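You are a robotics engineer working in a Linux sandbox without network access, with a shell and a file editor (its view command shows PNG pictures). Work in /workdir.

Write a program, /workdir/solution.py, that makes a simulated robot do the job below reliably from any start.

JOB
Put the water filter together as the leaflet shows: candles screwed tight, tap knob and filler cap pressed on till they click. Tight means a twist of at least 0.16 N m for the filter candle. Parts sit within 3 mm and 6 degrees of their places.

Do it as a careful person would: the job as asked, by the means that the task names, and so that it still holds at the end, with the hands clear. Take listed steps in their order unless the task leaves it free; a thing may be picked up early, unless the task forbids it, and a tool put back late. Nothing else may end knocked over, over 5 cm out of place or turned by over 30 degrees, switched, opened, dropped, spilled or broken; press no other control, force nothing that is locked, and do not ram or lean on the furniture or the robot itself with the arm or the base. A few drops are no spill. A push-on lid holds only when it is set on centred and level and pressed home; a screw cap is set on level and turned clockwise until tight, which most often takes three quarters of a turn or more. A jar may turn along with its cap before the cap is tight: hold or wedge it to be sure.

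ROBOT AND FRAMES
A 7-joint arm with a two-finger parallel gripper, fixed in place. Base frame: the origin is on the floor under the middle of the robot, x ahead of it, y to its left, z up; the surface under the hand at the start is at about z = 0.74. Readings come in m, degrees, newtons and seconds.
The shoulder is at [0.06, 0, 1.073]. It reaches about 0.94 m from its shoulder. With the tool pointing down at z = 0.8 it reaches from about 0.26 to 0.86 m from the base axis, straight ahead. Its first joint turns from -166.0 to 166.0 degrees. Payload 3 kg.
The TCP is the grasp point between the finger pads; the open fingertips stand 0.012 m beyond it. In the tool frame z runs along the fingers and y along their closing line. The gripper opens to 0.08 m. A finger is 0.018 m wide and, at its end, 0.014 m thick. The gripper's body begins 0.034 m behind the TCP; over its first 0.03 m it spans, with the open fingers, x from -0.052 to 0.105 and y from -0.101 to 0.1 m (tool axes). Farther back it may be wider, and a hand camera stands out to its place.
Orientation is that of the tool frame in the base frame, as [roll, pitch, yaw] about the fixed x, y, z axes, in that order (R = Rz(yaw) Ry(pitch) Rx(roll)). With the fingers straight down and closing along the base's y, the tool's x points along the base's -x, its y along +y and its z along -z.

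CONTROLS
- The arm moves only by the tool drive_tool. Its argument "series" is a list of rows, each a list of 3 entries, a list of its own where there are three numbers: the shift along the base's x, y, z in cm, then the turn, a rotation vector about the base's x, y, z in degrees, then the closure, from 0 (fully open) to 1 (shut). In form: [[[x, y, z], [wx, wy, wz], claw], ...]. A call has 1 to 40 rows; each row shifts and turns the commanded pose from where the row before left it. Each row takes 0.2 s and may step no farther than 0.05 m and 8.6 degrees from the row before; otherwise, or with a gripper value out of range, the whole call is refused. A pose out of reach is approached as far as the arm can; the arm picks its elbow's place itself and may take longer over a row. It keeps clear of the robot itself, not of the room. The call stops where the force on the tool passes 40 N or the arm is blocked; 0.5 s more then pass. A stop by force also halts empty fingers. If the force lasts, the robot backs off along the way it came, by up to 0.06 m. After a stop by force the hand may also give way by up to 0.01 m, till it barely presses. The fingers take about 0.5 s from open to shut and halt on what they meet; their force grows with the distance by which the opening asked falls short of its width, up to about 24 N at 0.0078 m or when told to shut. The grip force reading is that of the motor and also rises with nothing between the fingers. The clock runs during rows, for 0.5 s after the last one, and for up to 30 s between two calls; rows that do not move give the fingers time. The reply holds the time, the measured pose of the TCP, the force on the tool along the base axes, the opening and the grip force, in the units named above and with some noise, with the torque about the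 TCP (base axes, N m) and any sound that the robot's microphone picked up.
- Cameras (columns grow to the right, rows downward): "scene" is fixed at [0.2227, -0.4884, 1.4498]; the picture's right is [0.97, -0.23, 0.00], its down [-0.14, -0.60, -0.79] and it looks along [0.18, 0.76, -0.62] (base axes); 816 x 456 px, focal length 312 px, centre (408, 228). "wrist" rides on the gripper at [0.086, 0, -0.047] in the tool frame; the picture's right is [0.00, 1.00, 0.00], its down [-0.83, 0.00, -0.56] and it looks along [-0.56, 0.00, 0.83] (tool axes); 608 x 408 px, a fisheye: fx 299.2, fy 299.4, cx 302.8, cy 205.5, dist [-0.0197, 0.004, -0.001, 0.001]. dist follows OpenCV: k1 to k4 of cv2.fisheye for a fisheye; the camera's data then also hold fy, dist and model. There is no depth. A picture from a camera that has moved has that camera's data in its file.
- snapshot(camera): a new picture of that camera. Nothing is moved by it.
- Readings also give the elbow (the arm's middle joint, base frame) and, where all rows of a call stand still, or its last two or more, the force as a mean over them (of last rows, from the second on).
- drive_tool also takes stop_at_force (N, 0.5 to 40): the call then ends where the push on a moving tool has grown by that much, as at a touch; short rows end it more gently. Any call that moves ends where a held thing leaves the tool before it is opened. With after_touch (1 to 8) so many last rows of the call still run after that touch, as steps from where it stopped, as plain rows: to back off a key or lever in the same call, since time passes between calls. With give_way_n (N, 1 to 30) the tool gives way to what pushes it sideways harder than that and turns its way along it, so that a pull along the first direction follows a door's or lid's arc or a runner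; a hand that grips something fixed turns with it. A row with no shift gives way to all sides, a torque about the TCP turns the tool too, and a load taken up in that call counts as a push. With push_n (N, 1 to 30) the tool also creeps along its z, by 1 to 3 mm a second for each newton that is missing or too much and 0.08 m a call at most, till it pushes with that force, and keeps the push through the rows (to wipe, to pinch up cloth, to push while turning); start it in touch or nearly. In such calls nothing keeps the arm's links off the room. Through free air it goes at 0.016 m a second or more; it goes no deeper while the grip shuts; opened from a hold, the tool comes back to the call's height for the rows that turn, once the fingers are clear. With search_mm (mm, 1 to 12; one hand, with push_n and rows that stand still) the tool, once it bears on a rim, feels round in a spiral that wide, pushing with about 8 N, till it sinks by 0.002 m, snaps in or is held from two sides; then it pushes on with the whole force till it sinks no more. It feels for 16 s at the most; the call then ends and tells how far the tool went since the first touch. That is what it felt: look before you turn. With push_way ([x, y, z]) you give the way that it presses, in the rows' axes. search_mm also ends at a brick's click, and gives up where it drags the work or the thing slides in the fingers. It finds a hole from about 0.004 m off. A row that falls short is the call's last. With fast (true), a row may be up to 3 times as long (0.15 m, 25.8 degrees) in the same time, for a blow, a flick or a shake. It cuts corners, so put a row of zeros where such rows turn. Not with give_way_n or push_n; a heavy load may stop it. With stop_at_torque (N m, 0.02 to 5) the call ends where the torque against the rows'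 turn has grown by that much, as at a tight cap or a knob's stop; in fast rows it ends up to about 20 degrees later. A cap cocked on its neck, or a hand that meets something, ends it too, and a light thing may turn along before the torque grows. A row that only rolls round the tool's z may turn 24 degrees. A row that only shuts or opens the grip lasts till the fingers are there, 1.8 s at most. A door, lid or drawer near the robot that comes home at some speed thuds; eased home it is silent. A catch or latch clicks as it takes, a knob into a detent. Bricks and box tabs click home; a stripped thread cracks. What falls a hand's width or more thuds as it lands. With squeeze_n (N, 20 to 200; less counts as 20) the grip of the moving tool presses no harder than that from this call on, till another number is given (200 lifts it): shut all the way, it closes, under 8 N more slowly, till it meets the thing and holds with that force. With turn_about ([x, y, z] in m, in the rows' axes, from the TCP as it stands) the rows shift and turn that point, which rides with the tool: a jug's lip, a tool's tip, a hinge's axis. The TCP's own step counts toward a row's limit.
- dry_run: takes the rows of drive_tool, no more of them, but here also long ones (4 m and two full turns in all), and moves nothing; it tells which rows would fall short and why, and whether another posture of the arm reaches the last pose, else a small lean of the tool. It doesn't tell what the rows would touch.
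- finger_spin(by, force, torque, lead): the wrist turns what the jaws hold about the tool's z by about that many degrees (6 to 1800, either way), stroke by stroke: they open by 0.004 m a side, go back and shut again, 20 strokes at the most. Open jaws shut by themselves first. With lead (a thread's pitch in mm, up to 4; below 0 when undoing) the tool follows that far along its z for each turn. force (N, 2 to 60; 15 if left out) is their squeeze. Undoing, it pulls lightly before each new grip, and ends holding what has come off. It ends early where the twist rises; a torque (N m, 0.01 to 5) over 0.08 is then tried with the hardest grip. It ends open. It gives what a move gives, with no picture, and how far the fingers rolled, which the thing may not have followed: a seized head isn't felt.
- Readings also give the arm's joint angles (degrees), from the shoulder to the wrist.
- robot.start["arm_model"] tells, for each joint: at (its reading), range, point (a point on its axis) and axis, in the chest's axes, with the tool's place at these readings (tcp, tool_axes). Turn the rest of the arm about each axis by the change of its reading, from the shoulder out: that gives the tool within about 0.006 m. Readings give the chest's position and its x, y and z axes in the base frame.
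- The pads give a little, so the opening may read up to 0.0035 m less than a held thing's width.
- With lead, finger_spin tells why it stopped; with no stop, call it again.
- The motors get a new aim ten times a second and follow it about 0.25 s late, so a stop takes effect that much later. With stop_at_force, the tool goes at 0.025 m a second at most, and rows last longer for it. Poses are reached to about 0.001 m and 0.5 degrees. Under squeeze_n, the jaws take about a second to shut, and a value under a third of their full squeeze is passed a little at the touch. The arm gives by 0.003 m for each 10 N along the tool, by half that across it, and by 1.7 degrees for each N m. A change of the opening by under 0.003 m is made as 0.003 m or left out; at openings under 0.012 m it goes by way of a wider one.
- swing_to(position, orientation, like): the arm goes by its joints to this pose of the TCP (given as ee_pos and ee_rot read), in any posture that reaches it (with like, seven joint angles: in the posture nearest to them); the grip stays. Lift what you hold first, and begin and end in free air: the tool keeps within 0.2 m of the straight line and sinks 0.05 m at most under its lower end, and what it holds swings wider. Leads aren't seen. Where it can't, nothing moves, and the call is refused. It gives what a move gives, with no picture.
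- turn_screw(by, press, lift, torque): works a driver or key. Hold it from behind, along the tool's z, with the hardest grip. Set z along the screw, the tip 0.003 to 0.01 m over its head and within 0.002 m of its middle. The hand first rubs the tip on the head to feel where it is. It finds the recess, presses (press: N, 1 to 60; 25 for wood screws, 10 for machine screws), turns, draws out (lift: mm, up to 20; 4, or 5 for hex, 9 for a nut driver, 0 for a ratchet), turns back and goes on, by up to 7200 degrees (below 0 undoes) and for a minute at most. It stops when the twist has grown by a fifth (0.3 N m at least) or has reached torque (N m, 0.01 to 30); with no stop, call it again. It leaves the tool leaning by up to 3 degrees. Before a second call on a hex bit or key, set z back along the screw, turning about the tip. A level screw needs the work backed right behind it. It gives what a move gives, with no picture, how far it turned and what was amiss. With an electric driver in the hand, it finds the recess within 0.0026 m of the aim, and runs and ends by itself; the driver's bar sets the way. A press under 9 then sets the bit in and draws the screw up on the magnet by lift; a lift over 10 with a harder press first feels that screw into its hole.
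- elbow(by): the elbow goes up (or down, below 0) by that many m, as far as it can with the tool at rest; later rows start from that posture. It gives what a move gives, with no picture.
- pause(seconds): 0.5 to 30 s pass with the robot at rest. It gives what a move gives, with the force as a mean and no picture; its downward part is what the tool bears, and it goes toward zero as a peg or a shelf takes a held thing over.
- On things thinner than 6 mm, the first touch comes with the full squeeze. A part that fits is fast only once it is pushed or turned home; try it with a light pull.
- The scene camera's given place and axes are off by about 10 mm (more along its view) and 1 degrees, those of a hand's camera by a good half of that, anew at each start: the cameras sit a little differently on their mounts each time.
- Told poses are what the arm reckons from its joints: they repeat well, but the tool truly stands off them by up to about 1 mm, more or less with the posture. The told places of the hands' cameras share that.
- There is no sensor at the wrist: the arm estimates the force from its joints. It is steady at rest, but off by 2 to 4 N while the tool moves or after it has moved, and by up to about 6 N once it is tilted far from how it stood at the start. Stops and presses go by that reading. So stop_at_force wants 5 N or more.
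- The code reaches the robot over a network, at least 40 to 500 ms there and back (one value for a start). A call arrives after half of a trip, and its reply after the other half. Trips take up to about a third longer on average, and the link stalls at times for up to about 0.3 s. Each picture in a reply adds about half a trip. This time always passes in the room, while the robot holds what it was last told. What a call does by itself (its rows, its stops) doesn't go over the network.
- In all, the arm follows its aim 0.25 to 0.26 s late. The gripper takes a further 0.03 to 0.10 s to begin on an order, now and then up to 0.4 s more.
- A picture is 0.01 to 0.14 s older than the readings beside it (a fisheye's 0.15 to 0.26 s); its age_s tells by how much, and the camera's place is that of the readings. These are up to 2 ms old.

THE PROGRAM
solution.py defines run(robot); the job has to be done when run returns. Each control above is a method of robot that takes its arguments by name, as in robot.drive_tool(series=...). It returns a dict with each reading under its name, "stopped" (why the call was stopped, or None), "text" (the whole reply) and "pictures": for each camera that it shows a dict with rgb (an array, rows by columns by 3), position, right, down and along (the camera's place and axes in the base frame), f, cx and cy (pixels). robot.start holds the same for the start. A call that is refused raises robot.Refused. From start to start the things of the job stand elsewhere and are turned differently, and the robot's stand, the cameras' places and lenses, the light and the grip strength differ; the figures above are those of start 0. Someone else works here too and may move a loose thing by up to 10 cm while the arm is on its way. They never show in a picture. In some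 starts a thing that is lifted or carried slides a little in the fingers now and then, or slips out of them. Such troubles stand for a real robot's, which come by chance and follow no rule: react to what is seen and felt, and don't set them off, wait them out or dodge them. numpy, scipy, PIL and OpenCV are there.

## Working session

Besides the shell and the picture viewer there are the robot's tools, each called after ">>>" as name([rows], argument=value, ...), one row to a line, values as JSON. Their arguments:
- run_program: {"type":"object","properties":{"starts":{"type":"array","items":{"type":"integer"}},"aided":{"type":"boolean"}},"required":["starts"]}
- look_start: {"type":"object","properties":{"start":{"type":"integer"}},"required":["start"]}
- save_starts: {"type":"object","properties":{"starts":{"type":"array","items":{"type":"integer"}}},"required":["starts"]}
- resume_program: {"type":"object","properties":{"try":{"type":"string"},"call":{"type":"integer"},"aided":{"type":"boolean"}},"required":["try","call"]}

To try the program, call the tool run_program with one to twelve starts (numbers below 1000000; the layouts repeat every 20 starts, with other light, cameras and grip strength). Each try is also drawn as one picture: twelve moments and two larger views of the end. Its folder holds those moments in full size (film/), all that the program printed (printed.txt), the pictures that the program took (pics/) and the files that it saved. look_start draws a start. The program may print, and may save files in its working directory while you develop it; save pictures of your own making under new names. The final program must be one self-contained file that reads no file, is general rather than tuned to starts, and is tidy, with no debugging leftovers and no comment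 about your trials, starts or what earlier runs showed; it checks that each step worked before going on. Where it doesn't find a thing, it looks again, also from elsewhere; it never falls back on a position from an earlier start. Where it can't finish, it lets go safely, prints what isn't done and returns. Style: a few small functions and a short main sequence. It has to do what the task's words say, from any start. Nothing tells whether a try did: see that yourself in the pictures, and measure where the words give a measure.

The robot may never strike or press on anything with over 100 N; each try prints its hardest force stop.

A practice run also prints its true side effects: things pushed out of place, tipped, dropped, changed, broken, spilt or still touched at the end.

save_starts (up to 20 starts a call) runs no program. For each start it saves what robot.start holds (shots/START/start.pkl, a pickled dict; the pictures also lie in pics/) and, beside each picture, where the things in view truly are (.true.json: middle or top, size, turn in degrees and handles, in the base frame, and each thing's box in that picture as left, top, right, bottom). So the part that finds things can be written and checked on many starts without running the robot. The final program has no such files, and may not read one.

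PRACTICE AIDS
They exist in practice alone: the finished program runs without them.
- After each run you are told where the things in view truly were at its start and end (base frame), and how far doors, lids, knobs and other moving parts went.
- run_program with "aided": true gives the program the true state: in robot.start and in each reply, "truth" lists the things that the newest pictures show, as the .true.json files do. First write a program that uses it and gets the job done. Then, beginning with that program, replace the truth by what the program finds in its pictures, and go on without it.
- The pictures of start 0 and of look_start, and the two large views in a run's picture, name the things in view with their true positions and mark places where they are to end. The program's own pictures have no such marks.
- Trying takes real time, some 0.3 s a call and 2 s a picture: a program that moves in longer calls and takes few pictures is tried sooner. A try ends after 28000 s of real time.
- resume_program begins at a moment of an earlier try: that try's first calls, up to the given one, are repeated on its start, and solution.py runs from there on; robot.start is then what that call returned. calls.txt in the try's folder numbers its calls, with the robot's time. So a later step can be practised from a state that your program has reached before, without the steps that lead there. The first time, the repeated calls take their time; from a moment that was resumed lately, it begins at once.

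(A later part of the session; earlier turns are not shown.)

```bash
cd /workdir; wc -l src/*.py; cat build.sh; cat src/a_shapes.py src/b_sight.py
```

```text
  249 src/a_shapes.py
  356 src/b_sight.py
  133 src/c_arm.py
  235 src/d_plan.py
  418 src/e_job.py
   24 src/f_main.py
 1415 total
#!/bin/bash
# ./build.sh        final program;   ./build.sh dev "cfg lines"   with the development harness
cd /workdir; cat src/*.py > solution.py
if [ "$1" = dev ]; then cat dev/debug.py >> solution.py; echo -e "$2" > dev/cfg.py; fi
python3 -m py_compile solution.py; rm -rf __pycache__
"""Assembles the water filter in the leaflet's order, guided by the wrist camera and by touch."""
import contextlib
import itertools
import re

import cv2
import numpy as np
from numpy.linalg import inv, norm
from scipy.linalg import block_diag
from scipy.spatial.distance import cdist
from scipy.spatial.transform import Rotation

MM = 0.001
X, Y, Z = np.eye(3)


class Trouble(Exception):
    """A step that can't be finished."""


# ---------------------------------------------------------------- frames

def pose(place=(0, 0, 0), turn=(0, 0, 0)):
    """A 4x4 frame from a place and a rotation vector in degrees."""
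    frame = np.eye(4)
    frame[:3, :3] = Rotation.from_rotvec(np.array(turn, float), degrees=True).as_matrix()
    frame[:3, 3] = place
    return frame


def shift(x=0, y=0, z=0):
    """A shift given in mm."""
    return pose(np.array([x, y, z]) * MM)


def spin(axis, degrees):
    return pose(turn=axis * degrees)


def nudged(frame, move=(0, 0, 0), turn=(0, 0, 0)):
    """The frame shifted, and turned about its own origin, along the base's axes."""
    result = pose(turn=turn) @ frame
    result[:3, 3] = frame[:3, 3] + move
    return result


def carry(frame, points):
    """Points of a frame, or of each of many frames, in the base's axes."""
    return points @ frame[..., :3, :3].swapaxes(-1, -2) + (frame[:3, 3] if frame.ndim == 2 else frame[:, None, :3, 3])


def unit(vectors):
    return vectors / (norm(vectors, axis=-1, keepdims=True) + 1e-12)


def turn_between(a, b):
    return Rotation.from_matrix(b[:3, :3] @ a[:3, :3].T).as_rotvec(degrees=True)


def bearing(vector):
    return np.degrees(np.arctan2(vector[1], vector[0]))


def tilt(frame):
    return np.degrees(np.arccos(np.clip(frame[2, 2], -1, 1)))


def ramp(value, low, high):
    return np.clip((value - low) / (high - low), 0, 1)


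# ---------------------------------------------------------------- shapes of the parts

def beyond(points, core):
    """Signed distance of points from a box of half sizes `core`."""
    d = np.abs(points) - core
    return norm(np.maximum(d, 0), axis=-1) + np.minimum(d.max(-1), 0)


class Shell:
    """A profile of (r, z) corners in mm, swept round a rectangle of half sizes `core`."""
    CELL = 0.25 * MM

    def __init__(self, profile, core=(0, 0), frame=np.eye(4), clear=False):
        self.profile, self.core = np.array(profile) * MM, np.array(core) * MM
        self.frame, self.clear = frame, clear
        self.origin = self.profile.min(0) - MM
        cells = np.int32((self.profile - self.origin) / self.CELL)
        self.section = cv2.fillPoly(np.zeros(cells.max(0)[::-1] + 5, np.uint8), [cells], 1)
        wide = self.core + self.profile[:, 0].max()
        self.box = np.array([[*-wide, self.profile[:, 1].min()], [*wide, self.profile[:, 1].max()]])
        self.edges = self.sample_edges()

    def outline(self, r):
        """Points round the outline at offset r, and their outward directions."""
        points, outs = [], []
        arc = max(round(r * np.pi / 2 / (3 * MM)), 0 if self.core.any() else 5)
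        for k, sign in enumerate(([1, 1], [-1, 1], [-1, -1], [1, -1])):
            corner = (self.core + min(r, 0)) * sign
            angles = (k + (np.arange(arc) + 0.5) / max(arc, 1)) * np.pi / 2
            count = round(2 * abs(corner[k % 2]) / (3 * MM))
            along = np.outer((np.arange(count) + 0.5) / max(count, 1), -2 * corner * np.eye(2)[k % 2])
            out = np.r_[np.c_[np.cos(angles), np.sin(angles)], np.tile(sign * np.eye(2)[1 - k % 2], (count, 1))]
            points.append(corner + np.r_[np.zeros((arc, 2)), along] + max(r, 0) * out)
            outs.append(out)
        return np.vstack(points), np.vstack(outs)

    def sample_edges(self):
        """For each sample of a crease or possible contour: point, tangent and both face normals."""
        def lifted(out, rz):
            return np.c_[out * rz[0], np.full(len(out), rz[1])]
        ends = np.roll(self.profile, -1, 0)
        steps = unit(ends - self.profile)
        normals = np.c_[steps[:, 1], -steps[:, 0]]
        rows = []
        for k, (start, end) in enumerate(zip(self.profile, ends)):
            if start[0] > 0.2 * MM - self.core.min():
                points, out = self.outline(start[0])
                rows.append([lifted(points, (1, start[1])), lifted(out[:, ::-1] * [-1, 1], (1, 0)),
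                             lifted(out, normals[k - 1]), lifted(out, normals[k])])
            count = round(abs(end[1] - start[1]) / (3 * MM))
            if normals[k, 0] > 0.5 and min(start[0], end[0]) >= 0:
                angles = np.radians(np.arange(5, 360, 10))
                out, left, right = (np.c_[np.cos(angles + d), np.sin(angles + d)] for d in np.radians([0, -5, 5]))
                for share in (np.arange(count) + 0.5) / max(count, 1):
                    rows.append([lifted(out, start + share * (end - start)) + lifted(self.core * np.sign(out), (1, 0)),
                                 lifted(out, steps[k]), lifted(left, normals[k]), lifted(right, normals[k])])
        edges = np.concatenate([np.stack(row, 1) for row in rows]) @ self.frame[:3, :3].T
        edges[:, 0] += self.frame[:3, 3]
        return edges

    def skin(self):
        """Points all over the surface."""
        rounds = [np.linspace(start, end, int(norm(end - start) / (8 * MM)) + 1, endpoint=False)
                  for start, end in zip(self.profile, np.roll(self.profile, -1, 0))]
        outlines = [(self.outline(r)[0], z) for r, z in np.vstack(rounds)]
        return carry(self.frame, np.vstack([np.c_[points, np.full(len(points), z)] for points, z in outlines]))

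    def hides(self, points, eye):
        """Which of the points (in the part's frame) this shell hides from the eye."""
        points, eye = carry(inv(self.frame), points), carry(inv(self.frame), eye)
        rays, enter, leave = crossing(self.box, points, eye)
        hidden = leave > enter
        if hidden.any():
            enter, leave = enter[hidden, None], leave[hidden, None]
            depth = enter + (leave - enter) * np.linspace(0, 1, int((leave - enter).max() / (1.5 * MM)) + 3)
            path = points[hidden, None] + rays[hidden, None] * depth[..., None]
            cells = (np.stack([beyond(path[..., :2], self.core), path[..., 2]], -1) - self.origin) / self.CELL
            cells = np.clip(cells.astype(int), 0, np.array(self.section.shape[::-1]) - 1)
            hidden[hidden] = self.section[cells[..., 1], cells[..., 0]].any(1)
        return hidden


def crossing(box, points, eye):
    """The rays from the points to the eye, and where along them they enter and leave the box."""
    rays = unit(eye - points) + 1e-9
    depths = (box[:, None] - points) / rays
    return rays, np.maximum(depths.min(0).max(1), 0.5 * MM), np.minimum(depths.max(0).min(1), norm(eye - points, axis=1))


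class Kind:
    """A sort of part: its shells, and the face (z, inner r, outer r, colour) by which it's first noticed."""

    def __init__(self, name, face, shells, period=0):
        self.name, self.shells, self.period = name, shells, period
        self.face, self.colour = np.array(face[:3]) * MM, face[3]
        self.edges = np.concatenate([shell.edges for shell in shells])
        self.cloud = np.vstack([shell.skin() for shell in shells])
        self.box = np.array([self.cloud.min(0), self.cloud.max(0)])


def ring(inner, outer, low, high):
    return [(inner, low), (outer, low), (outer, high), (inner, high)]


TANK = (90, 40)
STUDS = (-60, 0, 60)
STAND = Kind("stand", (91, -6, 3, "white"), [
    Shell([(-55, 4), (2.8, 4), (2.8, 90.7), (-6.1, 90.7), (-6.1, 83.5), (-55, 83.5)], (105, 55)),
    Shell([(-36, 4), (2.9, 4), (2.9, 12.8), (-6.3, 12.8), (-6.3, 7), (-36, 7)], (47, 35.3), shift(y=-97.2))], 360)
DISH = Kind("drip dish", (14, -10, 6.4, "blue"), [
    Shell([(-21.4, 0), (4, 0), (6.4, 3), (6.4, 14), (4, 14), (4, 4), (2, 2), (-21.4, 2)], (33.4, 21.4))], 180)
GRID = Kind("drip grid", (19, -10, 4.6, "grey"), [
    Shell([(-19.5, 0), (4.6, 0), (4.6, 19), (1.6, 19), (1.6, 18.9), (-19.5, 18.9)], (31.5, 19.5))], 180)
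LOWER = Kind("lower tank", (100, 5, 8, "white"), [
    Shell(ring(4.8, 8.2, 92, 100), TANK),
    Shell([(-40, 0), (7.2, 0), (8, 92), (5, 92), (4.2, 3), (-40, 3)], TANK, clear=True),
    Shell(ring(24.9, 27, 3, 13)),
    Shell([(0, 5), (6.3, 5), (11, 16), (11, 38), (3.9, 38), (3.9, 46), (3.2, 47.5), (0, 47.5)], frame=shift(y=-97)),
    Shell([(0, 0), (12.8, 0), (12.8, 4.3), (8, 4.3), (8, 40), (0, 40)], frame=shift(0, -48, 25) @ spin(X, 90))], 360)
UPPER = Kind("upper tank", (76, 5, 8, "blue"), [
    Shell(ring(5.1, 8.1, 16.2, 76), TANK),
    Shell([(-40, 0), (4.2, 0), (4.2, 12), (10.7, 12), (10.7, 16.2), (1.4, 16.2), (1.4, 3), (-40, 3)], TANK),
    *(Shell([(0, 3), (6, 3), (6, 21.5), (4.8, 23.5), (0, 23.5)], frame=shift(x)) for x in STUDS)], 180)
COVER = Kind("cover", (32, -12, 0, "white"), [
    Shell([(-43.8, 11), (0, 11), (0, 32), (-43.8, 32)], (93.8, 43.8)),
    Shell([(0, 0), (4, 0), (4, 8), (10.3, 8), (10.3, 11), (0, 11)], TANK),
    Shell(ring(24.4, 28, 32, 44.2))], 180)
CARTRIDGE = Kind("mineral cartridge", (52, 10, 22, "white"), [
    Shell([(0, 0), (20.5, 0), (22, 2), (22, 52), (18, 56), (7, 56), (8, 74), (6, 77), (0, 77)])])
CANDLE = Kind("filter candle", (74, 0, 12, "blue"), [
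    Shell([(0, 12), (6.5, 12), (6.5, 0), (19.6, 0), (19.6, 14), (19, 14), (19, 54), (16, 58), (12.3, 58), (12.3, 74), (0, 74)])])
WASHER = Kind("sealing washer", (8, 6.6, 15.6, "red"), [Shell(ring(6.6, 15.6, 0, 8))])
KNOB = Kind("tap knob", (18, 0, 12, "blue"), [Shell([(0, 9), (4, 9), (4, 0), (12.6, 0), (12.6, 16.3), (11, 18), (0, 18)])])
SIEVE = Kind("filler sieve", (31, 24, 28, "green"), [
    Shell([(0, 0), (20.4, 0), (23.7, 20.2), (28, 20.2), (28, 31.1), (24, 31.1), (24, 23.2), (20.4, 23.2), (18.2, 3.5), (0, 3.5)])])
CAP = Kind("filler cap", (10, 15, 28, "blue"), [
    Shell([(0, 0), (22, 0), (23.7, 8), (28, 8), (28, 10.2), (9, 13.2), (11, 27.1), (9, 29.2), (0, 29.2)])])
PARTS = [UPPER, LOWER, COVER, DISH, SIEVE, CAP, GRID, CARTRIDGE, *[CANDLE] * 3, *[WASHER] * 3, KNOB]
LIES = {CARTRIDGE: [90], CANDLE: [90], WASHER: [30, 50, 70, 90], KNOB: [90, 100, 180],
        SIEVE: [70, 85, 100, 180], CAP: [45, 60, 135, 180]}  # the tilts at which a round part may lie or lean


def rested(kind, frame, place):
    """The frame shifted so that the part rests at the place's height, with its middle over it."""
    return nudged(frame, place - np.r_[carry(frame, kind.box.mean(0))[:2], carry(frame, kind.cloud)[:, 2].min()])


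def hand_boxes(opening):
    """The hand as boxes (lowest and highest corner) in the tool frame: four for the fingers, then the body."""
    w = opening / MM / 2
    boxes = [[(-10.5, w, -10), (10.5, w + 15.5, 12)], [(-10.5, -w - 15.5, -10), (10.5, -w, 12)],
             [(-10.5, w + 3, -40), (10.5, w + 26.5, -10)], [(-10.5, -w - 26.5, -40), (10.5, -w - 3, -10)],
             [(-21, -101, -50), (21, 101, -34)], [(-31, -104, -130), (31, 104, -48)],
             [(-52, -19, -90), (-31, 19, -47)], [(74, -15, -90), (108, 15, -48)],
             [(31, -8, -110), (80, 8, -68)], [(-50, -50, -280), (50, 50, -105)]]
    return np.array(boxes) * MM


class Thing:
    """One part and where it's believed to be."""

    def __init__(self, kind, frame):
        self.kind, self.frame, self.aside = kind, frame, False

    @property
    def place(self):
        return self.frame[:3, 3]

    @property
    def middle(self):
        return carry(self.frame, self.kind.box.mean(0))

    @property
    def fallen(self):
        return self.kind in LIES and tilt(self.frame) > 20

    def cloud(self):
        return carry(self.frame, self.kind.cloud)


# ---------------------------------------------------------------- pictures

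def camera_frame(picture):
    frame = pose(picture["position"])
    frame[:3, :3] = Rotation.from_matrix(np.array([picture[k] for k in ("right", "down", "along")]).T).as_matrix()
    return frame


def lookup(image, pixels):
    flat = np.ascontiguousarray(pixels, np.float32).reshape(len(pixels), -1, 2)
    return cv2.remap(image, flat, None, cv2.INTER_LINEAR).reshape(pixels.shape[:-1] + image.shape[2:])


def edge_field(image):
    """Per pixel, a vector at twice the angle of the colour gradient; its length nears 1 on a clear edge."""
    gx, gy = cv2.Sobel(image, -1, 1, 0, scale=1 / 8), cv2.Sobel(image, -1, 0, 1, scale=1 / 8)
    field = np.dstack([(gx * gx - gy * gy).sum(2), 2 * (gx * gy).sum(2)])
    return field / ((gx * gx + gy * gy).sum(2) + (0.035 * (image.mean(2) + 25)) ** 2)[..., None]


def doubled(normals):
    return np.stack([normals[..., 0] ** 2 - normals[..., 1] ** 2, 2 * normals[..., 0] * normals[..., 1]], -1)


def colour_maps(image):
    red, green, blue = np.moveaxis(np.log(image + 8), 2, 0)
    light = image.mean(2) / np.percentile(image.mean(2), 99)
    plain = ramp(red - blue, 0.26, 0.14) * ramp(blue - red, 0.5, 0.35) * ramp(green - red, 0.35, 0.23)
    return {"blue": ramp(blue - red, 0.25, 0.45) * ramp(blue - green, 0.09, 0.21), "red": ramp(red - green, 0.55, 0.75),
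            "green": ramp(green - red, 0.15, 0.35) * ramp(green - blue, 0.06, 0.2),
            "white": plain * ramp(light, 0.35, 0.6), "grey": plain * ramp(light, 0.65, 0.5)}


class Camera:
    """Where the wrist camera sits on the tool, as told and as calibrated, and the gains that undo its colour cast."""

    def __init__(self, tool, picture):
        self.told = inv(tool) @ camera_frame(picture)
        self.mount = self.told.copy()
        light = picture["rgb"].mean(2)
        white = np.median(picture["rgb"][light >= np.percentile(light, 97)], 0)
        self.gains = white.mean() / white


class View:
    """A wrist picture, with the tool's pose when it was taken."""

    def __init__(self, camera, picture, reading):
        self.camera, self.lens, self.opening = camera, picture, reading["opening"]
        self.tool = camera_frame(picture) @ inv(camera.told)
        self.tool[:3, 3] = reading["ee_pos"]
        self.image = cv2.GaussianBlur(np.float32(picture["rgb"] * camera.gains), (0, 0), 0.7)
        self.field, self.colours = edge_field(self.image), colour_maps(self.image)

    @property
    def frame(self):
        return self.tool @ self.camera.mount

    def project(self, points):
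        x, y, z = np.moveaxis(carry(inv(self.frame), points), -1, 0)
        radius = np.hypot(x, y) + 1e-12
        angle = np.minimum(np.arctan2(radius, z), 1.5)
        scale = angle * np.polyval([*self.lens["dist"][::-1], 1], angle * angle) / radius
        return np.stack([self.lens["f"] * scale * x + self.lens["cx"], self.lens["fy"] * scale * y + self.lens["cy"]], -1)
< truncated lines 329-345 >
...== colour:
                cv2.fillConvexPoly(image, cv2.convexHull(np.int32(self.project(thing.cloud()))), 0)
        return image

    def edges_of(self, thing, others):
        """The thing's edge samples that this picture should show."""
        eye = carry(inv(thing.frame), self.frame[:3, 3])
        points, _, left, right = np.moveaxis(thing.kind.edges, 1, 0)
        front = [((eye - points) * side).sum(1) > 0 for side in (left, right)]
        edges = thing.kind.edges[(front[0] != front[1]) | front[0] & ((left * right).sum(1) < 0.9)]
        points = carry(thing.frame, edges[:, 0] + 0.6 * MM * unit(edges[:, 2] + edges[:, 3]))
        seen = self.shows(points)
        for cover in [thing, *(other for other in others if other is not thing)]:
            back = inv(cover.frame)
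            for shell in cover.kind.shells:
                if seen.any() and not shell.clear:
                    seen[seen] = ~shell.hides(carry(back, points[seen]), carry(back, self.frame[:3, 3]))
        return edges[seen]

    def trace(self, frame, edges):
        """Points, their pixels, the edges' normals there, and how a point's shift moves it along that normal."""
        points, tangents = carry(frame, edges[:, 0]), edges[:, 1] @ frame[:3, :3].T
        pixels = self.project(points)
        normals = unit(self.project(points + 1e-4 * tangents) - pixels)[:, ::-1] * [-1, 1]
        across = unit(np.cross(points - self.frame[:3, 3], tangents))
        scale = ((self.project(points + 1e-4 * across) - pixels) * normals).sum(1) / 1e-4
        return points, pixels, normals, across * scale[:, None]

    def nearest_edges(self, pixels, normals, reach):
        """How far along each normal the picture's edge lies, and how clear that edge is."""
        steps = np.arange(-reach - 1, reach + 1.1, 0.5)
        lines = pixels[:, None] + normals[:, None] * steps[:, None]
        colours = sum(lookup(self.image, lines + side * normals[:, None, ::-1] * [-1, 1]) for side in (-1, 0, 1)) / 3
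        slope = norm(colours[:, 2:] - colours[:, :-2], axis=2)
        before, middle, after = slope[:, :-2], slope[:, 1:-1], slope[:, 2:]
        merit = np.sqrt(middle) * (middle >= before) * (middle > after) * np.exp(-(steps[2:-2] / reach) ** 2)
        best = np.arange(len(pixels)), merit.argmax(1)
        bend = np.minimum(before[best] - 2 * middle[best] + after[best], -1e-6)
        offsets = steps[2:-2][best[1]] + np.clip(0.25 * (before[best] - after[best]) / bend, -0.25, 0.25)
        return offsets, ramp(middle[best] / (colours[:, 2:-2][best].mean(1) + 20), 0.03, 0.11) * (merit[best] > 0)


# ---------------------------------------------------------------- fitting shapes to pictures

ON_BENCH = np.array([20, 20, 0.01, 0.01, 0.01, 20])
STEADY = np.array([0.3, 0.3, 0.01, 0.01, 0.01, 0.2])
FREE = np.array([3, 3, 3, 4, 4, 4])
MOUNT_DOUBT = np.array([5, 5, 5, 0.6, 0.6, 0.6])
STEP = np.array([MM] * 3 + [np.pi / 180] * 3)


def stiffness(thing, doubt, about):
    """How strongly a fit holds the thing where it is, if it may move by `doubt` (mm and degrees) in the frame `about`."""
    motion = block_diag(about[:3, :3].T, about[:3, :3].T)
    motion[:3, 3:] = about[:3, :3].T @ np.cross(np.eye(3), about[:3, 3] - thing.place).T * STEP[3] / MM
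    own_axis = np.r_[0, 0, 0, thing.frame[:3, 2]] * (0 if thing.kind.period else 1e3)
    return motion.T / doubt ** 2 @ motion + np.outer(own_axis, own_axis)


def fit(things, views, others, doubt, reaches=(4, 3, 2, 1.5), about=None, calibrate=False):
    """Moves the things until their edges match. With `calibrate`, the camera's mount and the bench's height are fitted too."""
    size = 6 * len(things)
    prior = block_diag(*(stiffness(thing, doubt, pose(thing.place) if about is None else about) for thing in things),
                       np.diag(np.r_[MOUNT_DOUBT, 10] ** -2 * (1 if calibrate else 1e8)))
    moved = np.zeros(size + 7)
    seen = [[view.edges_of(thing, others) for view in views] for thing in things]
    for reach in reaches:
        blocks = [edge_equations(thing, view, edges, reach, 6 * k, size)
                  for k, thing in enumerate(things) for view, edges in zip(views, seen[k]) if len(edges)]
        if not blocks:
            return
        rows, offsets, clarity = (np.concatenate(part) for part in zip(*blocks))
        step = np.zeros(size + 7)
        for _ in range(6):
            weights = 0.3 * clarity / (1 + ((offsets - rows @ step) / (0.3 * reach)) ** 2)
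            step = np.linalg.solve(rows.T @ (rows * weights[:, None]) + prior, rows.T @ (weights * offsets) - prior @ moved)
        moved += step
        for k, thing in enumerate(things):
            thing.frame = nudged(thing.frame, (step[6 * k:6 * k + 3] + step[-1] * Z) * MM, step[6 * k + 3:6 * k + 6])
        if calibrate:
            views[0].camera.mount = views[0].camera.mount @ pose(step[size:size + 3] * MM, step[size + 3:size + 6])


def edge_equations(thing, view, edges, reach, column, size):
    points, pixels, normals, rate = view.trace(thing.frame, edges)
    rows = np.zeros((len(edges), size + 7))
    rows[:, column:column + 6] = np.c_[rate, np.cross(points - thing.place, rate)] * STEP
    axes = view.frame[:3, :3]
    rows[:, size:size + 6] = -np.c_[rate @ axes, np.cross(points - view.frame[:3, 3], rate) @ axes] * STEP
    rows[:, -1] = rate[:, 2] * MM
    return (rows, *view.nearest_edges(pixels, normals, reach))


def best_of(thing, views, others, frames):
    """Puts the thing at that one of the frames where its edges meet the most edges in the pictures."""
    frames, merit = np.array(frames), np.zeros(len(frames))
    for view in views:
        edges = view.edges_of(thing, others)
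        if len(edges):
            thinned = edges[::len(edges) // 200 + 1]
            normals = view.trace(thing.frame, thinned)[2]
            pixels = view.project(carry(frames, thinned[:, 0]))
            merit += len(edges) * (lookup(view.field, pixels) * doubled(normals)).sum(2).mean(1)
    thing.frame = frames[merit.argmax()]


def around(frame, moves=(), turns=(), pivot=None):
    """All frames got by shifts (axis, span in mm, step) and turns (axis, span in degrees, step) about the pivot."""
    def sums(spans):
        ranges = [np.outer(np.arange(-(span // step), span // step + 1) * step, axis) for axis, span, step in spans]
        return np.array([sum(choice, np.zeros(3)) for choice in itertools.product(*ranges)])
    centre = pose(frame[:3, 3] if pivot is None else pivot)
    turned = np.array([centre @ pose(turn=turn) @ inv(centre) @ frame for turn in sums(turns)])
    frames = np.tile(turned, (len(sums(moves)), 1, 1))
    frames[:, :3, 3] += np.repeat(sums(moves), len(turned), 0) * MM
    return frames


def face_points(kind, share):
    z, inner, outer = kind.face
    points, out = kind.shells[0].outline(inner + share * (outer - inner))
    return np.c_[points, np.full(len(points), z)], out


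def hits(view, frame, edges):
    """0 to 1 for each edge sample: whether the picture has an edge there, running the same way."""
    _, pixels, normals, _ = view.trace(frame, edges)
    offsets, clarity = view.nearest_edges(pixels, normals, 2)
    along = ramp((lookup(view.field, pixels) * doubled(normals)).sum(1), 0.1, 0.4)
    return along * (clarity > 0) * ramp(np.abs(offsets), 1.5, 0.8)


def gain(view, edges, old, new):
    """How much better the edges match at the new frame than at the old, judged where the two differ."""
    _, pixels, normals, _ = view.trace(old, edges)
    apart = np.abs(((view.trace(new, edges)[1] - pixels) * normals).sum(1)) > 1.5
    return (hits(view, new, edges) - hits(view, old, edges))[apart].sum() / (apart.sum() + 10)


def match(thing, views, others):
    """0 to 1: how well the thing's edges and colour show in the pictures, where it's believed to be."""
    found, tints = [], []
    points = thing.cloud()[::5] if thing.fallen else carry(thing.frame, face_points(thing.kind, 0.5)[0])
    for view in views:
        edges = view.edges_of(thing, others)
        if len(edges):
            found.extend(hits(view, thing.frame, edges))
        if len(edges) > 20 and view.shows(points).any():
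            tints.extend(lookup(view.colours[thing.kind.colour], view.project(points[view.shows(points)])))
    return np.mean(found) * ramp(np.mean(tints or [1]), 0, 0.35) if len(found) > 20 else 0.0


def drift(thing, view, frame):
    """By how many pixels the thing's edges stand off from where they'd be at that frame."""
    points = thing.kind.edges[:, 0]
    return norm(view.project(carry(thing.frame, points)) - view.project(carry(frame, points)), axis=1).mean()


def uncovered(thing, view, others):
    """The share of the thing's edges that the other things don't hide."""
    return len(view.edges_of(thing, others)) / (len(view.edges_of(thing, [])) + 1)


def in_view(thing, views, others):
    """Whether one of the pictures should show most of the thing, and from near by."""
    points = carry(thing.frame, face_points(thing.kind, 0.5)[0])
    return any(view.shows(points).mean() > 0.7 and norm(thing.place - view.frame[:3, 3]) < 0.35
               and uncovered(thing, view, others) > 0.7 for view in views)


def settle(thing, views, others, span=6):
    """Fits a thing that stands level within `span` mm of where it's believed to be; returns the match."""
    turns = [(Z, 6, 1.5)] if thing.kind.period else []
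    best_of(thing, views, others, around(thing.frame, [(X, span, 1.5), (Y, span, 1.5)], turns))
    fit([thing], views, others, ON_BENCH)
    return match(thing, views, others)


# ---------------------------------------------------------------- finding parts on the bench

def plan_view(views, area, cell, z, colour, known=()):
    """Colour and edge maps of the level z, fused from the pictures, over an area (frame, width, depth)."""
    frame, width, depth = area
    x, y = np.meshgrid(np.arange(-width / 2, width / 2, cell), np.arange(-depth / 2, depth / 2, cell))
    points = carry(frame, np.dstack([x, y, np.full_like(x, z)]))
    total, count = 0, 0
    for view in views:
        pixels, coarse = view.project(points), points[::4, ::4]
        seen = view.shows(coarse.reshape(-1, 3)).reshape(coarse.shape[:2]).astype(np.uint8)
        seen = cv2.resize(cv2.erode(seen, np.ones((3, 3))), x.shape[::-1])
        weight = (seen / norm(points - view.frame[:3, 3], axis=2) ** 2)[..., None]
        layers = np.dstack([lookup(view.stray(colour, known), pixels), edge_field(lookup(view.image, pixels))])
        total, count = total + weight * layers, count + weight
    return points, np.float32(total / (count + 1))


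def peaks(merit, count, apart):
    """Row and column of the highest peaks, that many cells apart."""
    for _ in range(count):
        row, column = np.unravel_index(merit.argmax(), merit.shape)
        if merit[row, column] > 0.02:
            yield row, column
        cv2.circle(merit, (int(column), int(row)), int(apart), 0, -1)


def candidates(kind, views, area, cell):
    """The frames where the kind's face shows best."""
    points, layers = plan_view(views, area, cell, kind.face[0], kind.colour)
    (rim, out), face = face_points(kind, 1), np.vstack([face_points(kind, share)[0] for share in (0.3, 0.5, 0.7)])
    half = int(norm(rim[:, :2], axis=1).max() / cell) + 2

    def response(layer, turn, spots, weights):
        kernel = np.zeros((2 * half + 1,) * 2, np.float32)
        cells = np.round(carry(turn, spots) / cell).astype(int) + half
        np.add.at(kernel, (cells[:, 1], cells[:, 0]), weights / len(spots))
        return cv2.filter2D(layers[..., layer], -1, cv2.GaussianBlur(kernel, (3, 3), 0.7), borderType=cv2.BORDER_CONSTANT)

    turns, merit = [spin(Z, yaw) for yaw in (range(-90, 90, 3) if kind.period else [0])], []
    for turn in turns:
        angles = doubled(out @ turn[:2, :2].T)
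        edge = response(1, turn, rim, angles[:, 0]) + response(2, turn, rim, angles[:, 1])
        merit.append(np.maximum(edge, 0) * np.minimum(response(0, turn, face, 1), 0.6))
    turn_at = np.argmax(merit, 0)
    for peak in peaks(np.max(merit, 0), 20, 0.012 / cell):
        frame = area[0] @ turns[turn_at[peak]]
        frame[:3, 3] = points[peak] - kind.face[0] * Z
        yield frame


def overlaps(a, b):
    def enters(thing, other):
        shell = other.kind.shells[0]
        return beyond(carry(inv(other.frame), thing.cloud())[:, :2], shell.core).min() < shell.profile[:, 0].max() - 6 * MM
    return norm((a.place - b.place)[:2]) < 0.01 or enters(a, b) or enters(b, a)


def find(kind, views, area, others, cell=2 * MM):
    """The best match for one more thing of this kind on the bench, and how good that is."""
    best, best_match = None, 0
    things = (Thing(kind, frame) for frame in candidates(kind, views, area, cell))
    free = (thing for thing in things if not any(overlaps(thing, other) for other in others))
    for thing in itertools.islice(free, 4):
        found = settle(thing, views, others)
        if found > best_match and any(uncovered(thing, view, others) > 0.55 for view in views):
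            best, best_match = thing, found
    return best, best_match


def fallen_candidates(kind, views, area, others):
    """The frames where a part that has fallen over, or onto another, would best cover the stray patches of its colour."""
    points, layers = plan_view(views, area, 4 * MM, 0.02, kind.colour, others)
    patches = cv2.GaussianBlur(layers[..., 0], (0, 0), 2) - cv2.GaussianBlur(layers[..., 0], (0, 0), 7)
    maps = [cv2.GaussianBlur(view.stray(kind.colour, others), (0, 0), 2) for view in views]
    lies = [(0, 0.011), *((tip, -0.02) for tip in LIES[kind])]
    for peak, (tip, level) in itertools.product(peaks(patches, 3, 10), lies):
        guesses = []
        for yaw in range(0, 360, 15) if tip % 180 else [0]:
            frames = around(rested(kind, spin(Z, yaw) @ spin(Y, tip), points[peak] + level * Z), [(X, 36, 3), (Y, 36, 3)])
            spots = carry(frames, kind.cloud[::len(kind.cloud) // 50])
            merit = sum(lookup(image, view.project(spots)).mean(1) for view, image in zip(views, maps))
            guesses.append((merit.max(), frames[merit.argmax()]))
        yield from (frame for _, frame in sorted(guesses, key=lambda guess: -guess[0])[:8])


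def find_fallen(kind, views, area, others):
    """The best match for a round part that has fallen over, and how good that is."""
    results = [(None, 0)]
    for frame in fallen_candidates(kind, views, area, others):
        thing = Thing(kind, frame)
        best_of(thing, views, others, around(frame, [(X, 4, 1), (Y, 4, 1)], [(Z, 8, 4)], thing.middle))
        fit([thing], views, others, FREE, about=pose(thing.middle))
        if min(norm(thing.place - view.frame[:3, 3]) for view in views) < 0.4:
            results.append((thing, match(thing, views, others)))
    return max(results, key=lambda result: result[1])
```

```bash
cd /workdir; cat src/c_arm.py src/d_plan.py
```

```text
# ---------------------------------------------------------------- the arm

SHOULDER = np.array([0.06, 0, 1.073])
STRETCH = 0.711
STROKE = 0.08


def facing(place, heading, lean=0):
    """A tool pose, fingers down, whose camera looks towards `heading`; `lean` tips the fingers that way."""
    return pose(place) @ spin(Z, heading) @ spin(Y, 180 - lean)


def wrist_turn(tool):
    """The tool's heading from straight outward, counted the way the last joint gets there."""
    return (bearing(-tool[:3, 0]) - bearing(tool[:3, 3] - SHOULDER) + 135) % 360 - 135


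def wrist_frame(tool):
    """The wrist's frame with the elbow up: x runs to the tool's axis, y along the housing that stands out sideways."""
    frame, flange = tool @ spin(X, 180), tool[:3, 3] - 0.207 * tool[:3, 2]
    return pose(flange - tool[:3, 3]) @ frame @ spin(Z, bearing((flange - SHOULDER) @ frame[:3, :3])) @ shift(-88)


def stretch(tool):
    return norm(wrist_frame(tool)[:3, 3] - SHOULDER)


def reachable(tool):
    return stretch(tool) <= STRETCH and -90 < wrist_turn(tool) < 180


def within_reach(tool, limit=STRETCH):
    while stretch(tool) > limit:
        tool = nudged(tool, 2 * MM * unit((SHOULDER - tool[:3, 3]) * [1, 1, 0]))
    return tool


def leg(start, goal, speed):
    """Poses from start to goal, eased at both ends, a row apart."""
    move = goal[:3, 3] - start[:3, 3]
    swing = (bearing(goal[:3, 3] - SHOULDER) - bearing(start[:3, 3] - SHOULDER) + 180) % 360 - 180
    swing += wrist_turn(goal) - wrist_turn(start)
    tip = turn_between(start, spin(Z, -swing) @ goal)
    count = int(np.ceil(max(norm(move) / (0.2 * speed), (abs(swing) + norm(tip)) / 7.5, 0.01)))
    pace = np.minimum(np.minimum(np.arange(count + 2) + 1, np.arange(count + 2)[::-1] + 1), 2.0) if count > 1 else np.ones(1)
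    shares = np.cumsum(pace) / pace.sum()
    return [nudged(nudged(start, move * s, tip * s), turn=Z * swing * s) for s in shares]


class Arm:
    """Keeps the commanded pose and the latest readings, and turns poses into rows."""

    def __init__(self, robot):
        self.robot, self.reading, self.closure, self.clicked = robot, robot.start, 0.0, False
        self.aim = self.tool

    @property
    def tool(self):
        frame = pose(self.reading["ee_pos"])
        frame[:3, :3] = Rotation.from_euler("xyz", self.reading["ee_rot"], degrees=True).as_matrix()
        return frame

    @property
    def opening(self):
        return self.reading["opening"]

    @property
    def holds(self):
        """Whether something keeps the fingers wider than they were told to be."""
        return self.opening > STROKE * (1 - self.closure) + 0.5 * MM

    def follow(self, poses, **options):
        """Drives through the poses; tells why it was stopped, or None."""
        for first in range(0, len(poses), 40):
            chain = [self.aim, *poses[first:first + 40]]
            series = [[((b - a)[:3, 3] * 100).tolist(), turn_between(a, b).tolist(), self.closure]
                      for a, b in zip(chain, chain[1:])]
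            self.reading = self.robot.drive_tool(series=series, **options)
            self.aim = chain[-1]
            self.clicked |= bool(re.search("snap|click", str(self.reading.get("heard"))))
            if "out of reach" in self.reading["text"]:
                self.aim = self.tool
                return "out of reach"
            if self.reading["stopped"]:
                way = unit((chain[-1] - chain[0])[:3, 3])
                aim = nudged(chain[-1], way * (way @ (self.tool - chain[-1])[:3, 3]))
                self.aim = aim if norm((aim - self.tool)[:3]) < 0.02 and norm((aim - self.tool)[:3, 3]) < 3 * MM else self.tool
                break
        return self.reading["stopped"]

    def move(self, *goals, speed=0.2, **options):
        poses = [within_reach(step, STRETCH + 5 * MM) for a, b in zip([self.aim, *goals], goals) for step in leg(a, b, speed)]
        return self.follow(poses + poses[-1:] * 2, **options)

    def rise(self, height, speed=0.1):
        return self.move(within_reach(nudged(self.aim, Z * height)), speed=speed)

    def creep(self, goal, force=6, share=1.0, lift=0.0):
        """Goes slowly, by the way of `lift` above it, a share of the way from the measured pose to the goal; stops at a touch."""
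        aim = nudged(self.aim, share * (goal - self.tool)[:3, 3], share * turn_between(self.tool, goal))
        return self.move(nudged(aim, Z * lift), aim, speed=0.025, stop_at_force=force)

    def align(self, goal, tolerance):
        """Comes down to the goal, and again from just above while the joints' friction leaves it off; tells if it got near."""
        stopped = self.creep(goal)
        for _ in range(6):
            if stopped or norm((goal - self.tool)[:3, 3] * [1, 1, 0.6]) < tolerance:
                break
            stopped = self.creep(goal, share=0.7, lift=0.008)
        return norm((goal - self.tool)[:3, 3]) < 2.5 * MM

    def jaws(self, opening):
        self.closure = 1 - min(opening / STROKE, 1)
        for _ in range(3):
            if not self.follow([self.aim] * 3):
                break

    def take(self, reading):
        self.reading = reading
        self.aim = self.tool

    def cross(self, *goals):
        """Moves through free air; an elbow that has drifted sideways on the way is then swung back up, a little higher."""
        stopped = self.move(*goals)
        joints, above = self.reading["joint angles"], within_reach(nudged(goals[-1], Z * 0.06))
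        if abs(joints[2]) > 27 and not stopped:
            like = [bearing(above[:3, 3] - SHOULDER), 20, 0, joints[3], 0, joints[5], -wrist_turn(above)]
            angles = Rotation.from_matrix(above[:3, :3]).as_euler("xyz", degrees=True)
            with contextlib.suppress(self.robot.Refused):
                self.take(self.robot.swing_to(position=above[:3, 3].tolist(), orientation=angles.tolist(), like=like))
                self.move(goals[-1])


# ---------------------------------------------------------------- the leaflet's steps, and how each part is held

class Grip:
    """A way to hold a part, by where the fingertips go (mm, in `frame` on the part) and the width between them.
    With `roll` the hand comes in leaning sideways, for reach, and the part tips to follow as the fingers shut."""

    def __init__(self, tip, heading, lean, roll, spare, width, squeeze, cost, frame):
        self.tool = frame @ facing(np.array(tip) * MM, heading, lean) @ shift(z=-12)
        self.entry = nudged(self.tool, turn=X * roll)
        self.width, self.squeeze, self.opening = width * MM, squeeze * MM, min((width + 2 * spare) * MM, STROKE)
        self.lean, self.cost = lean, cost + (abs(lean) + roll) / 10 + 4 / spare


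def grips(tips, width, headings=range(0, 360, 10), leans=(0, -8, 8, -16, 16, 24, 32), rolls=(0,), spares=(10, 5),
          squeeze=0, cost=0, frame=np.eye(4)):
    return [Grip(*choice, width, squeeze, cost, frame) for choice in itertools.product(tips, headings, leans, rolls, spares)]


GRIPS = {
    DISH: grips([(x, y, 7) for x in (-38.6, 38.6) for y in (-6, -9)], 2.4, [90], (6, 9, 12), spares=[6], cost=1)
    + grips([(0, 0, 4)], 56, (0, 180)),
    GRID: grips([(0, y, 14) for y in (-6, -9, -12)], 72, (90, 270), (0, 3, 6, 9, 12), spares=[4]) + grips([(0, 0, 8)], 48, (0, 180)),
    LOWER: grips([(0, -46.6, 72)], 3, (0, 180), (0, -8, 8), spares=[12]),
    UPPER: grips([(0, -46.6, 50)], 3, (0, 180), (0, -8, 8, -16, 16), (0, 6, 12, 18, 24), [14]),
    KNOB: grips([(0, 0, 8)], 25), CARTRIDGE: grips([(0, 0, 61)], 15), WASHER: grips([(0, 0, 5)], 31.2, squeeze=28.5),
    CANDLE: grips([(0, 0, 61)], 24.6), COVER: grips([(0, 0, 35)], 56), SIEVE: grips([(0, 0, 23)], 56), CAP: grips([(0, 0, 16)], 21)}
ASLANT = (33, 147, 213, 327)  # the headings that leave the fingers room to open inside the upper tank
LEANS = {kind: 32 for kind in GRIPS} | {WASHER: 0, CANDLE: 0, KNOB: 16, CAP: 16}
WAISTS = {CARTRIDGE: (38, 44), CANDLE: (40, 38), WASHER: (4, 31.2), KNOB: (8, 25), SIEVE: (22, 56), CAP: (9, 56)}  # height, width
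RIGHTING_LEANS = range(-50, 41, 10)


def fallen_grips(thing):
    """Grips across the waist of a part that has fallen over."""
    height, width = WAISTS[thing.kind]
    level = inv(thing.frame) @ pose(carry(thing.frame, Z * height * MM), Z * bearing(thing.frame[:3, 2]))
    choices = grips([(0, 0, -3)], width, leans=RIGHTING_LEANS, squeeze=GRIPS[thing.kind][0].squeeze / MM, frame=level)
    return [grip for grip in choices if abs(grip.tool[2, 1]) < 0.15]


class Step:
    """A part, the part that takes it, and where it rests there before any pressing or screwing.
    It engages `depth` mm above that seat and is let go `drop` mm above it."""

    def __init__(self, kind, base, seat, depth, drop=0):
        self.kind, self.base, self.seat = kind, base, seat
        self.rim, self.drop = (depth - drop) * MM, drop * MM


STEPS = [Step(DISH, STAND, shift(0, -97.2, 7), 6, 3.5), Step(GRID, DISH, shift(z=3.5), 11),
         Step(LOWER, STAND, shift(z=84), 8), Step(KNOB, LOWER, shift(0, -97, 40.2), 8, 0.3),
         Step(CARTRIDGE, LOWER, shift(z=3.7), 10), Step(UPPER, LOWER, shift(z=88), 12),
         *(Step(WASHER, UPPER, shift(x, 0, 4), 22.5, 23.5) for x in STUDS),
         *(Step(CANDLE, UPPER, shift(x, 0, 16.8), 7.5) for x in STUDS),
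         Step(COVER, UPPER, shift(z=68.5), 8), Step(SIEVE, COVER, shift(z=24), 20), Step(CAP, SIEVE, shift(z=25.5), 6.5)]
THREAD = 4.8 * MM


# ---------------------------------------------------------------- room for the hand

HAND_ENDS = np.array([(0, -104, -48), (0, 104, -48), (108, 0, -48), (-52, 0, -48)]) * MM
WRIST_BALLS = np.array([(shift(88) @ spin(Z, swing) @ shift(-88, y))[:3, 3] for swing in (-16, 6) for y in (0, 40, 80)])
SIGHT_LINE = np.linspace((86, 0, -47), (36, 0, -8), 12) * MM
BODY = hand_boxes(0)[4:]


class Room:
    """The things near the hand's way, and the outline of the area that's known to hold nothing else."""

    def __init__(self, things, outline, *frames):
        points, places = np.vstack([thing.cloud() for thing in things]), np.array(frames)[:, :3, 3]
        near = (points > places.min(0) - [0.25, 0.25, 0.1]).all(1) & (points < places.max(0) + [0.25, 0.25, 1]).all(1)
        self.points, self.outline, self.floor = points[near], outline, things[0].place[2]

    def clearance(self, tool, boxes):
        """The gap, up to 30 mm, between the things or the bench and the wrist or these boxes of the tool frame."""
        balls = carry(wrist_frame(tool), WRIST_BALLS)
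        gap = cdist(self.points[self.points[:, 2] > balls[:, 2].min() - 0.086], balls).min(initial=0.086) - 0.056
        gap = min(gap, balls[:, 2].min() - 0.056 - self.floor, carry(tool, HAND_ENDS)[:, 2].min() - self.floor)
        local = carry(inv(tool), self.points)
        local = local[((local > boxes.min((0, 1)) - gap) & (local < boxes.max((0, 1)) + gap)).all(1)]
        for low, high in boxes:
            gap = beyond(local - (low + high) / 2, (high - low) / 2).min(initial=gap) if gap > 0 else gap
        return gap

    def cost(self, tool, boxes):
        """How awkward this pose of the hand is; infinite where it can't be taken."""
        if not reachable(tool):
            return np.inf
        gap = self.clearance(tool, boxes)
        if gap < 2 * MM:
            return np.inf
        outside = max(-cv2.pointPolygonTest(self.outline, corner[:2].tolist(), True) for corner in carry(tool, HAND_ENDS))
        blind = cdist(self.points, carry(tool, SIGHT_LINE)).min(initial=1) < 5 * MM
        return 12 * MM / gap + 3 * blind + (max(outside, 0) / 0.04) ** 2 + ((wrist_turn(tool) - 45) / 150) ** 2

    def best_release(self, kind, tool, seat):
        """The least awkward pose that brings a part to the seat, if `tool` is the hand's pose on it; and its cost."""
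        headings = np.array(ASLANT if kind is WASHER else range(0, 360, 10))
        tools = [seat @ spin(Z, yaw) @ tool for yaw in ([0] if kind.period or tilt(seat) > 3 else headings - bearing(-tool[:3, 0]))]
        costs = [self.cost(nudged(tool, Z * 0.002), BODY) for tool in tools]
        return tools[np.argmin(costs)], min(costs)


class Bench:
    """The parts that are built in and those that are still loose."""

    def __init__(self, built, loose):
        self.built, self.loose = built, loose
        points = np.vstack([thing.cloud() for thing in self.things])
        self.area = cv2.convexHull(np.float32(points[:, :2]))
        self.outline = cv2.convexHull(np.float32(np.vstack([points, SHOULDER])[:, :2]))

    @property
    def things(self):
        return self.built + self.loose

    def base(self, step):
        return next(thing for thing in self.built if thing.kind is step.base)

    def seat(self, step):
        return self.base(step).frame @ step.seat

    def sits(self, thing, step):
        """Whether the thing is in the step's seat. A washer may hang askew on its stud: its candle will press it level."""
        off = inv(self.seat(step)) @ thing.frame
        level = abs(off[2, 3]) < 3 * MM and tilt(off) < 4
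        return thing.kind is step.kind and norm(off[:2, 3]) < 5 * MM and (level or step.kind is WASHER)

    def build_in(self, thing, step):
        off = inv(self.seat(step)) @ thing.frame
        if tilt(off) < 4:
            thing.frame = self.seat(step) @ pose(np.clip(off[:3, 3], -MM, MM) * [1, 1, 0], Z * bearing(off[:3, 0]))
        self.loose.remove(thing)
        self.built.append(thing)

    def next_step(self, steps):
        """The leaflet's next step; of the candles, one whose washer hangs askew goes first."""
        alike = [step for step in steps if step.kind is steps[0].kind]
        askew = [thing.place for thing in self.built if tilt(thing.frame) > 4]
        return max(alike, key=lambda step: any(norm(self.seat(step)[:3, 3] - place) < 0.02 for place in askew))

    def move_filter(self, frame):
        change = frame @ inv(self.built[0].frame)
        for thing in self.built:
            thing.frame = change @ thing.frame

    def room(self, absent, *frames):
        return Room([thing for thing in self.things if thing not in absent], self.outline, *frames)

    def best_grip(self, thing, seat, lean=90, absent=(), limit=20):
        """The least awkward grip that can be taken where the thing is and let go at the seat, with its cost."""
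        here, there = self.room([thing, *absent], thing.frame), self.room([thing, *absent], seat)
        best, least, releases = None, limit, {}
        choices = [grip for grip in GRIPS[thing.kind] if abs(grip.lean) <= lean and not thing.fallen]
        for grip in sorted(choices, key=lambda grip: grip.cost):
            key = grip if thing.kind.period else grip.lean
            if key not in releases and grip.cost < least:
                releases[key] = there.best_release(thing.kind, grip.tool, seat)[1]
            if grip.cost + releases.get(key, np.inf) < least:
                cost = grip.cost + releases[key] + here.cost(thing.frame @ grip.entry, hand_boxes(grip.opening))
                if cost < least:
                    best, least = grip, cost
        return best, least

    def free_spot(self, thing, shun):
        """A frame on the bench, within easy reach and away from the place `shun`, with the most room for the thing."""
        stand, (*half, height) = self.built[0].frame, thing.kind.box[1]
        points = carry(inv(stand), np.vstack([other.cloud()[::5] for other in self.things if other is not thing]))
        berth = 0.4 * np.maximum(points[:, 2], height)

        def openness(spot):
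            place, gaps = carry(stand, spot), beyond(points[:, :2] - spot[:2], half)
            margins = [gaps.min() - 0.01, cv2.pointPolygonTest(self.area, place[:2].tolist(), True) - half[1] + 0.01,
                       norm((place - shun)[:2]) - 0.11, 0.74 - norm((place - SHOULDER)[:2]),
                       beyond(spot[:2] + [0, 0.135], np.add(half, [0.145, 0.08])) if height > 0.045 else 1]
            return (gaps - berth).min() if min(margins) > 0 else -np.inf

        def clears_filter(spot):
            wrist = carry(inv(stand) @ wrist_frame(facing(carry(stand, spot), 0)), WRIST_BALLS)
            return LEANS[thing.kind] or beyond(wrist[:, :2], np.array(TANK) * MM).min() > 0.078
        spots = (np.array([x, y, 0]) * MM for x in range(-300, 450, 15) for y in range(-240, 150, 15))
        spot = next(filter(clears_filter, sorted(spots, key=openness, reverse=True)))
        return stand @ pose(spot) if openness(spot) > -np.inf else thing.frame

    def shut_in(self, step):
        """The loose parts that would be hard to get at beside the filter, once this step has made it taller."""
        filter_then = [*self.built, Thing(step.kind, self.seat(step))]
        for thing in self.loose if step.kind in (LOWER, UPPER) else []:
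            room, lean = Room(filter_then, self.outline, thing.frame), LEANS[thing.kind] if step.kind is UPPER else 90
            tools = (thing.frame @ grip.entry for grip in GRIPS[thing.kind] if abs(grip.lean) <= lean)
            if thing.kind is not step.kind and not any(reachable(tool) and room.clearance(tool, BODY) > 8 * MM for tool in tools):
                yield thing

    def righting(self, thing, spot):
        """The grip, and the frame at the spot, that leave a fallen part nearest to upright, or else its top towards the robot."""
        here, there = self.room([thing], thing.frame), self.room([thing], spot)
        best, least = (None, spot), np.inf
        for grip in fallen_grips(thing):
            taking = grip.cost / 2 + here.cost(thing.frame @ grip.tool, hand_boxes(grip.opening))
            for heading, lean in itertools.product(range(0, 360, 20), RIGHTING_LEANS) if taking < 12 else []:
                frame = facing(spot[:3, 3], heading, lean) @ inv(grip.tool)
                cost = taking + abs(lean) / 20 + tilt(frame) / 4 + 3 * frame[:3, 2] @ unit((spot[:3, 3] - SHOULDER) * [1, 1, 0])
                if cost < least and min(abs(tilt(frame) - tip) for tip in (0, 10, 18, *LIES[thing.kind])) <= 5:
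                    frame = rested(thing.kind, frame, spot[:3, 3])
                    cost += there.cost(frame @ grip.tool, BODY)
                    if cost < least:
                        best, least = (grip, frame), cost
        return best

    def clearing_move(self, thing, seat):
        """Thing, grip and spot for setting the thing aside, or else the neighbour that most bars it from the seat."""
        near = sorted(self.loose, key=lambda other: norm(other.place - thing.place))[1:5]
        for other in [thing, *sorted(near, key=lambda other: self.best_grip(thing, seat, absent=[other])[1])[:2]]:
            spot = self.free_spot(other, thing.place)
            if spot is not other.frame and (other is thing or not other.aside):
                grip, spot = self.righting(other, spot) if other.fallen else (self.best_grip(other, spot, limit=8)[0], spot)
                if grip:
                    return other, grip, spot

    def next_move(self, step):
        """The thing to take next, the grip, and a spot to set it aside on (None where it goes to its seat)."""
        seat = nudged(self.seat(step), Z * step.drop)
        wanted = [(thing, *self.best_grip(thing, seat, LEANS[step.kind])) for thing in self.loose if thing.kind is step.kind]
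        thing, grip, cost = min(wanted, key=lambda choice: choice[2])
        awkward = [other for other in self.loose if other.fallen] + [other for other in self.shut_in(step) if not other.aside]
        for other in awkward + ([thing] if cost > (19 if thing.aside else 9.5) else []):
            move = self.clearing_move(other, seat if other is thing else self.free_spot(other, other.place))
            if move:
                return move
        if not grip:
            raise Trouble(f"the hand has no room to take the {step.kind.name}")
        return thing, grip, None
```

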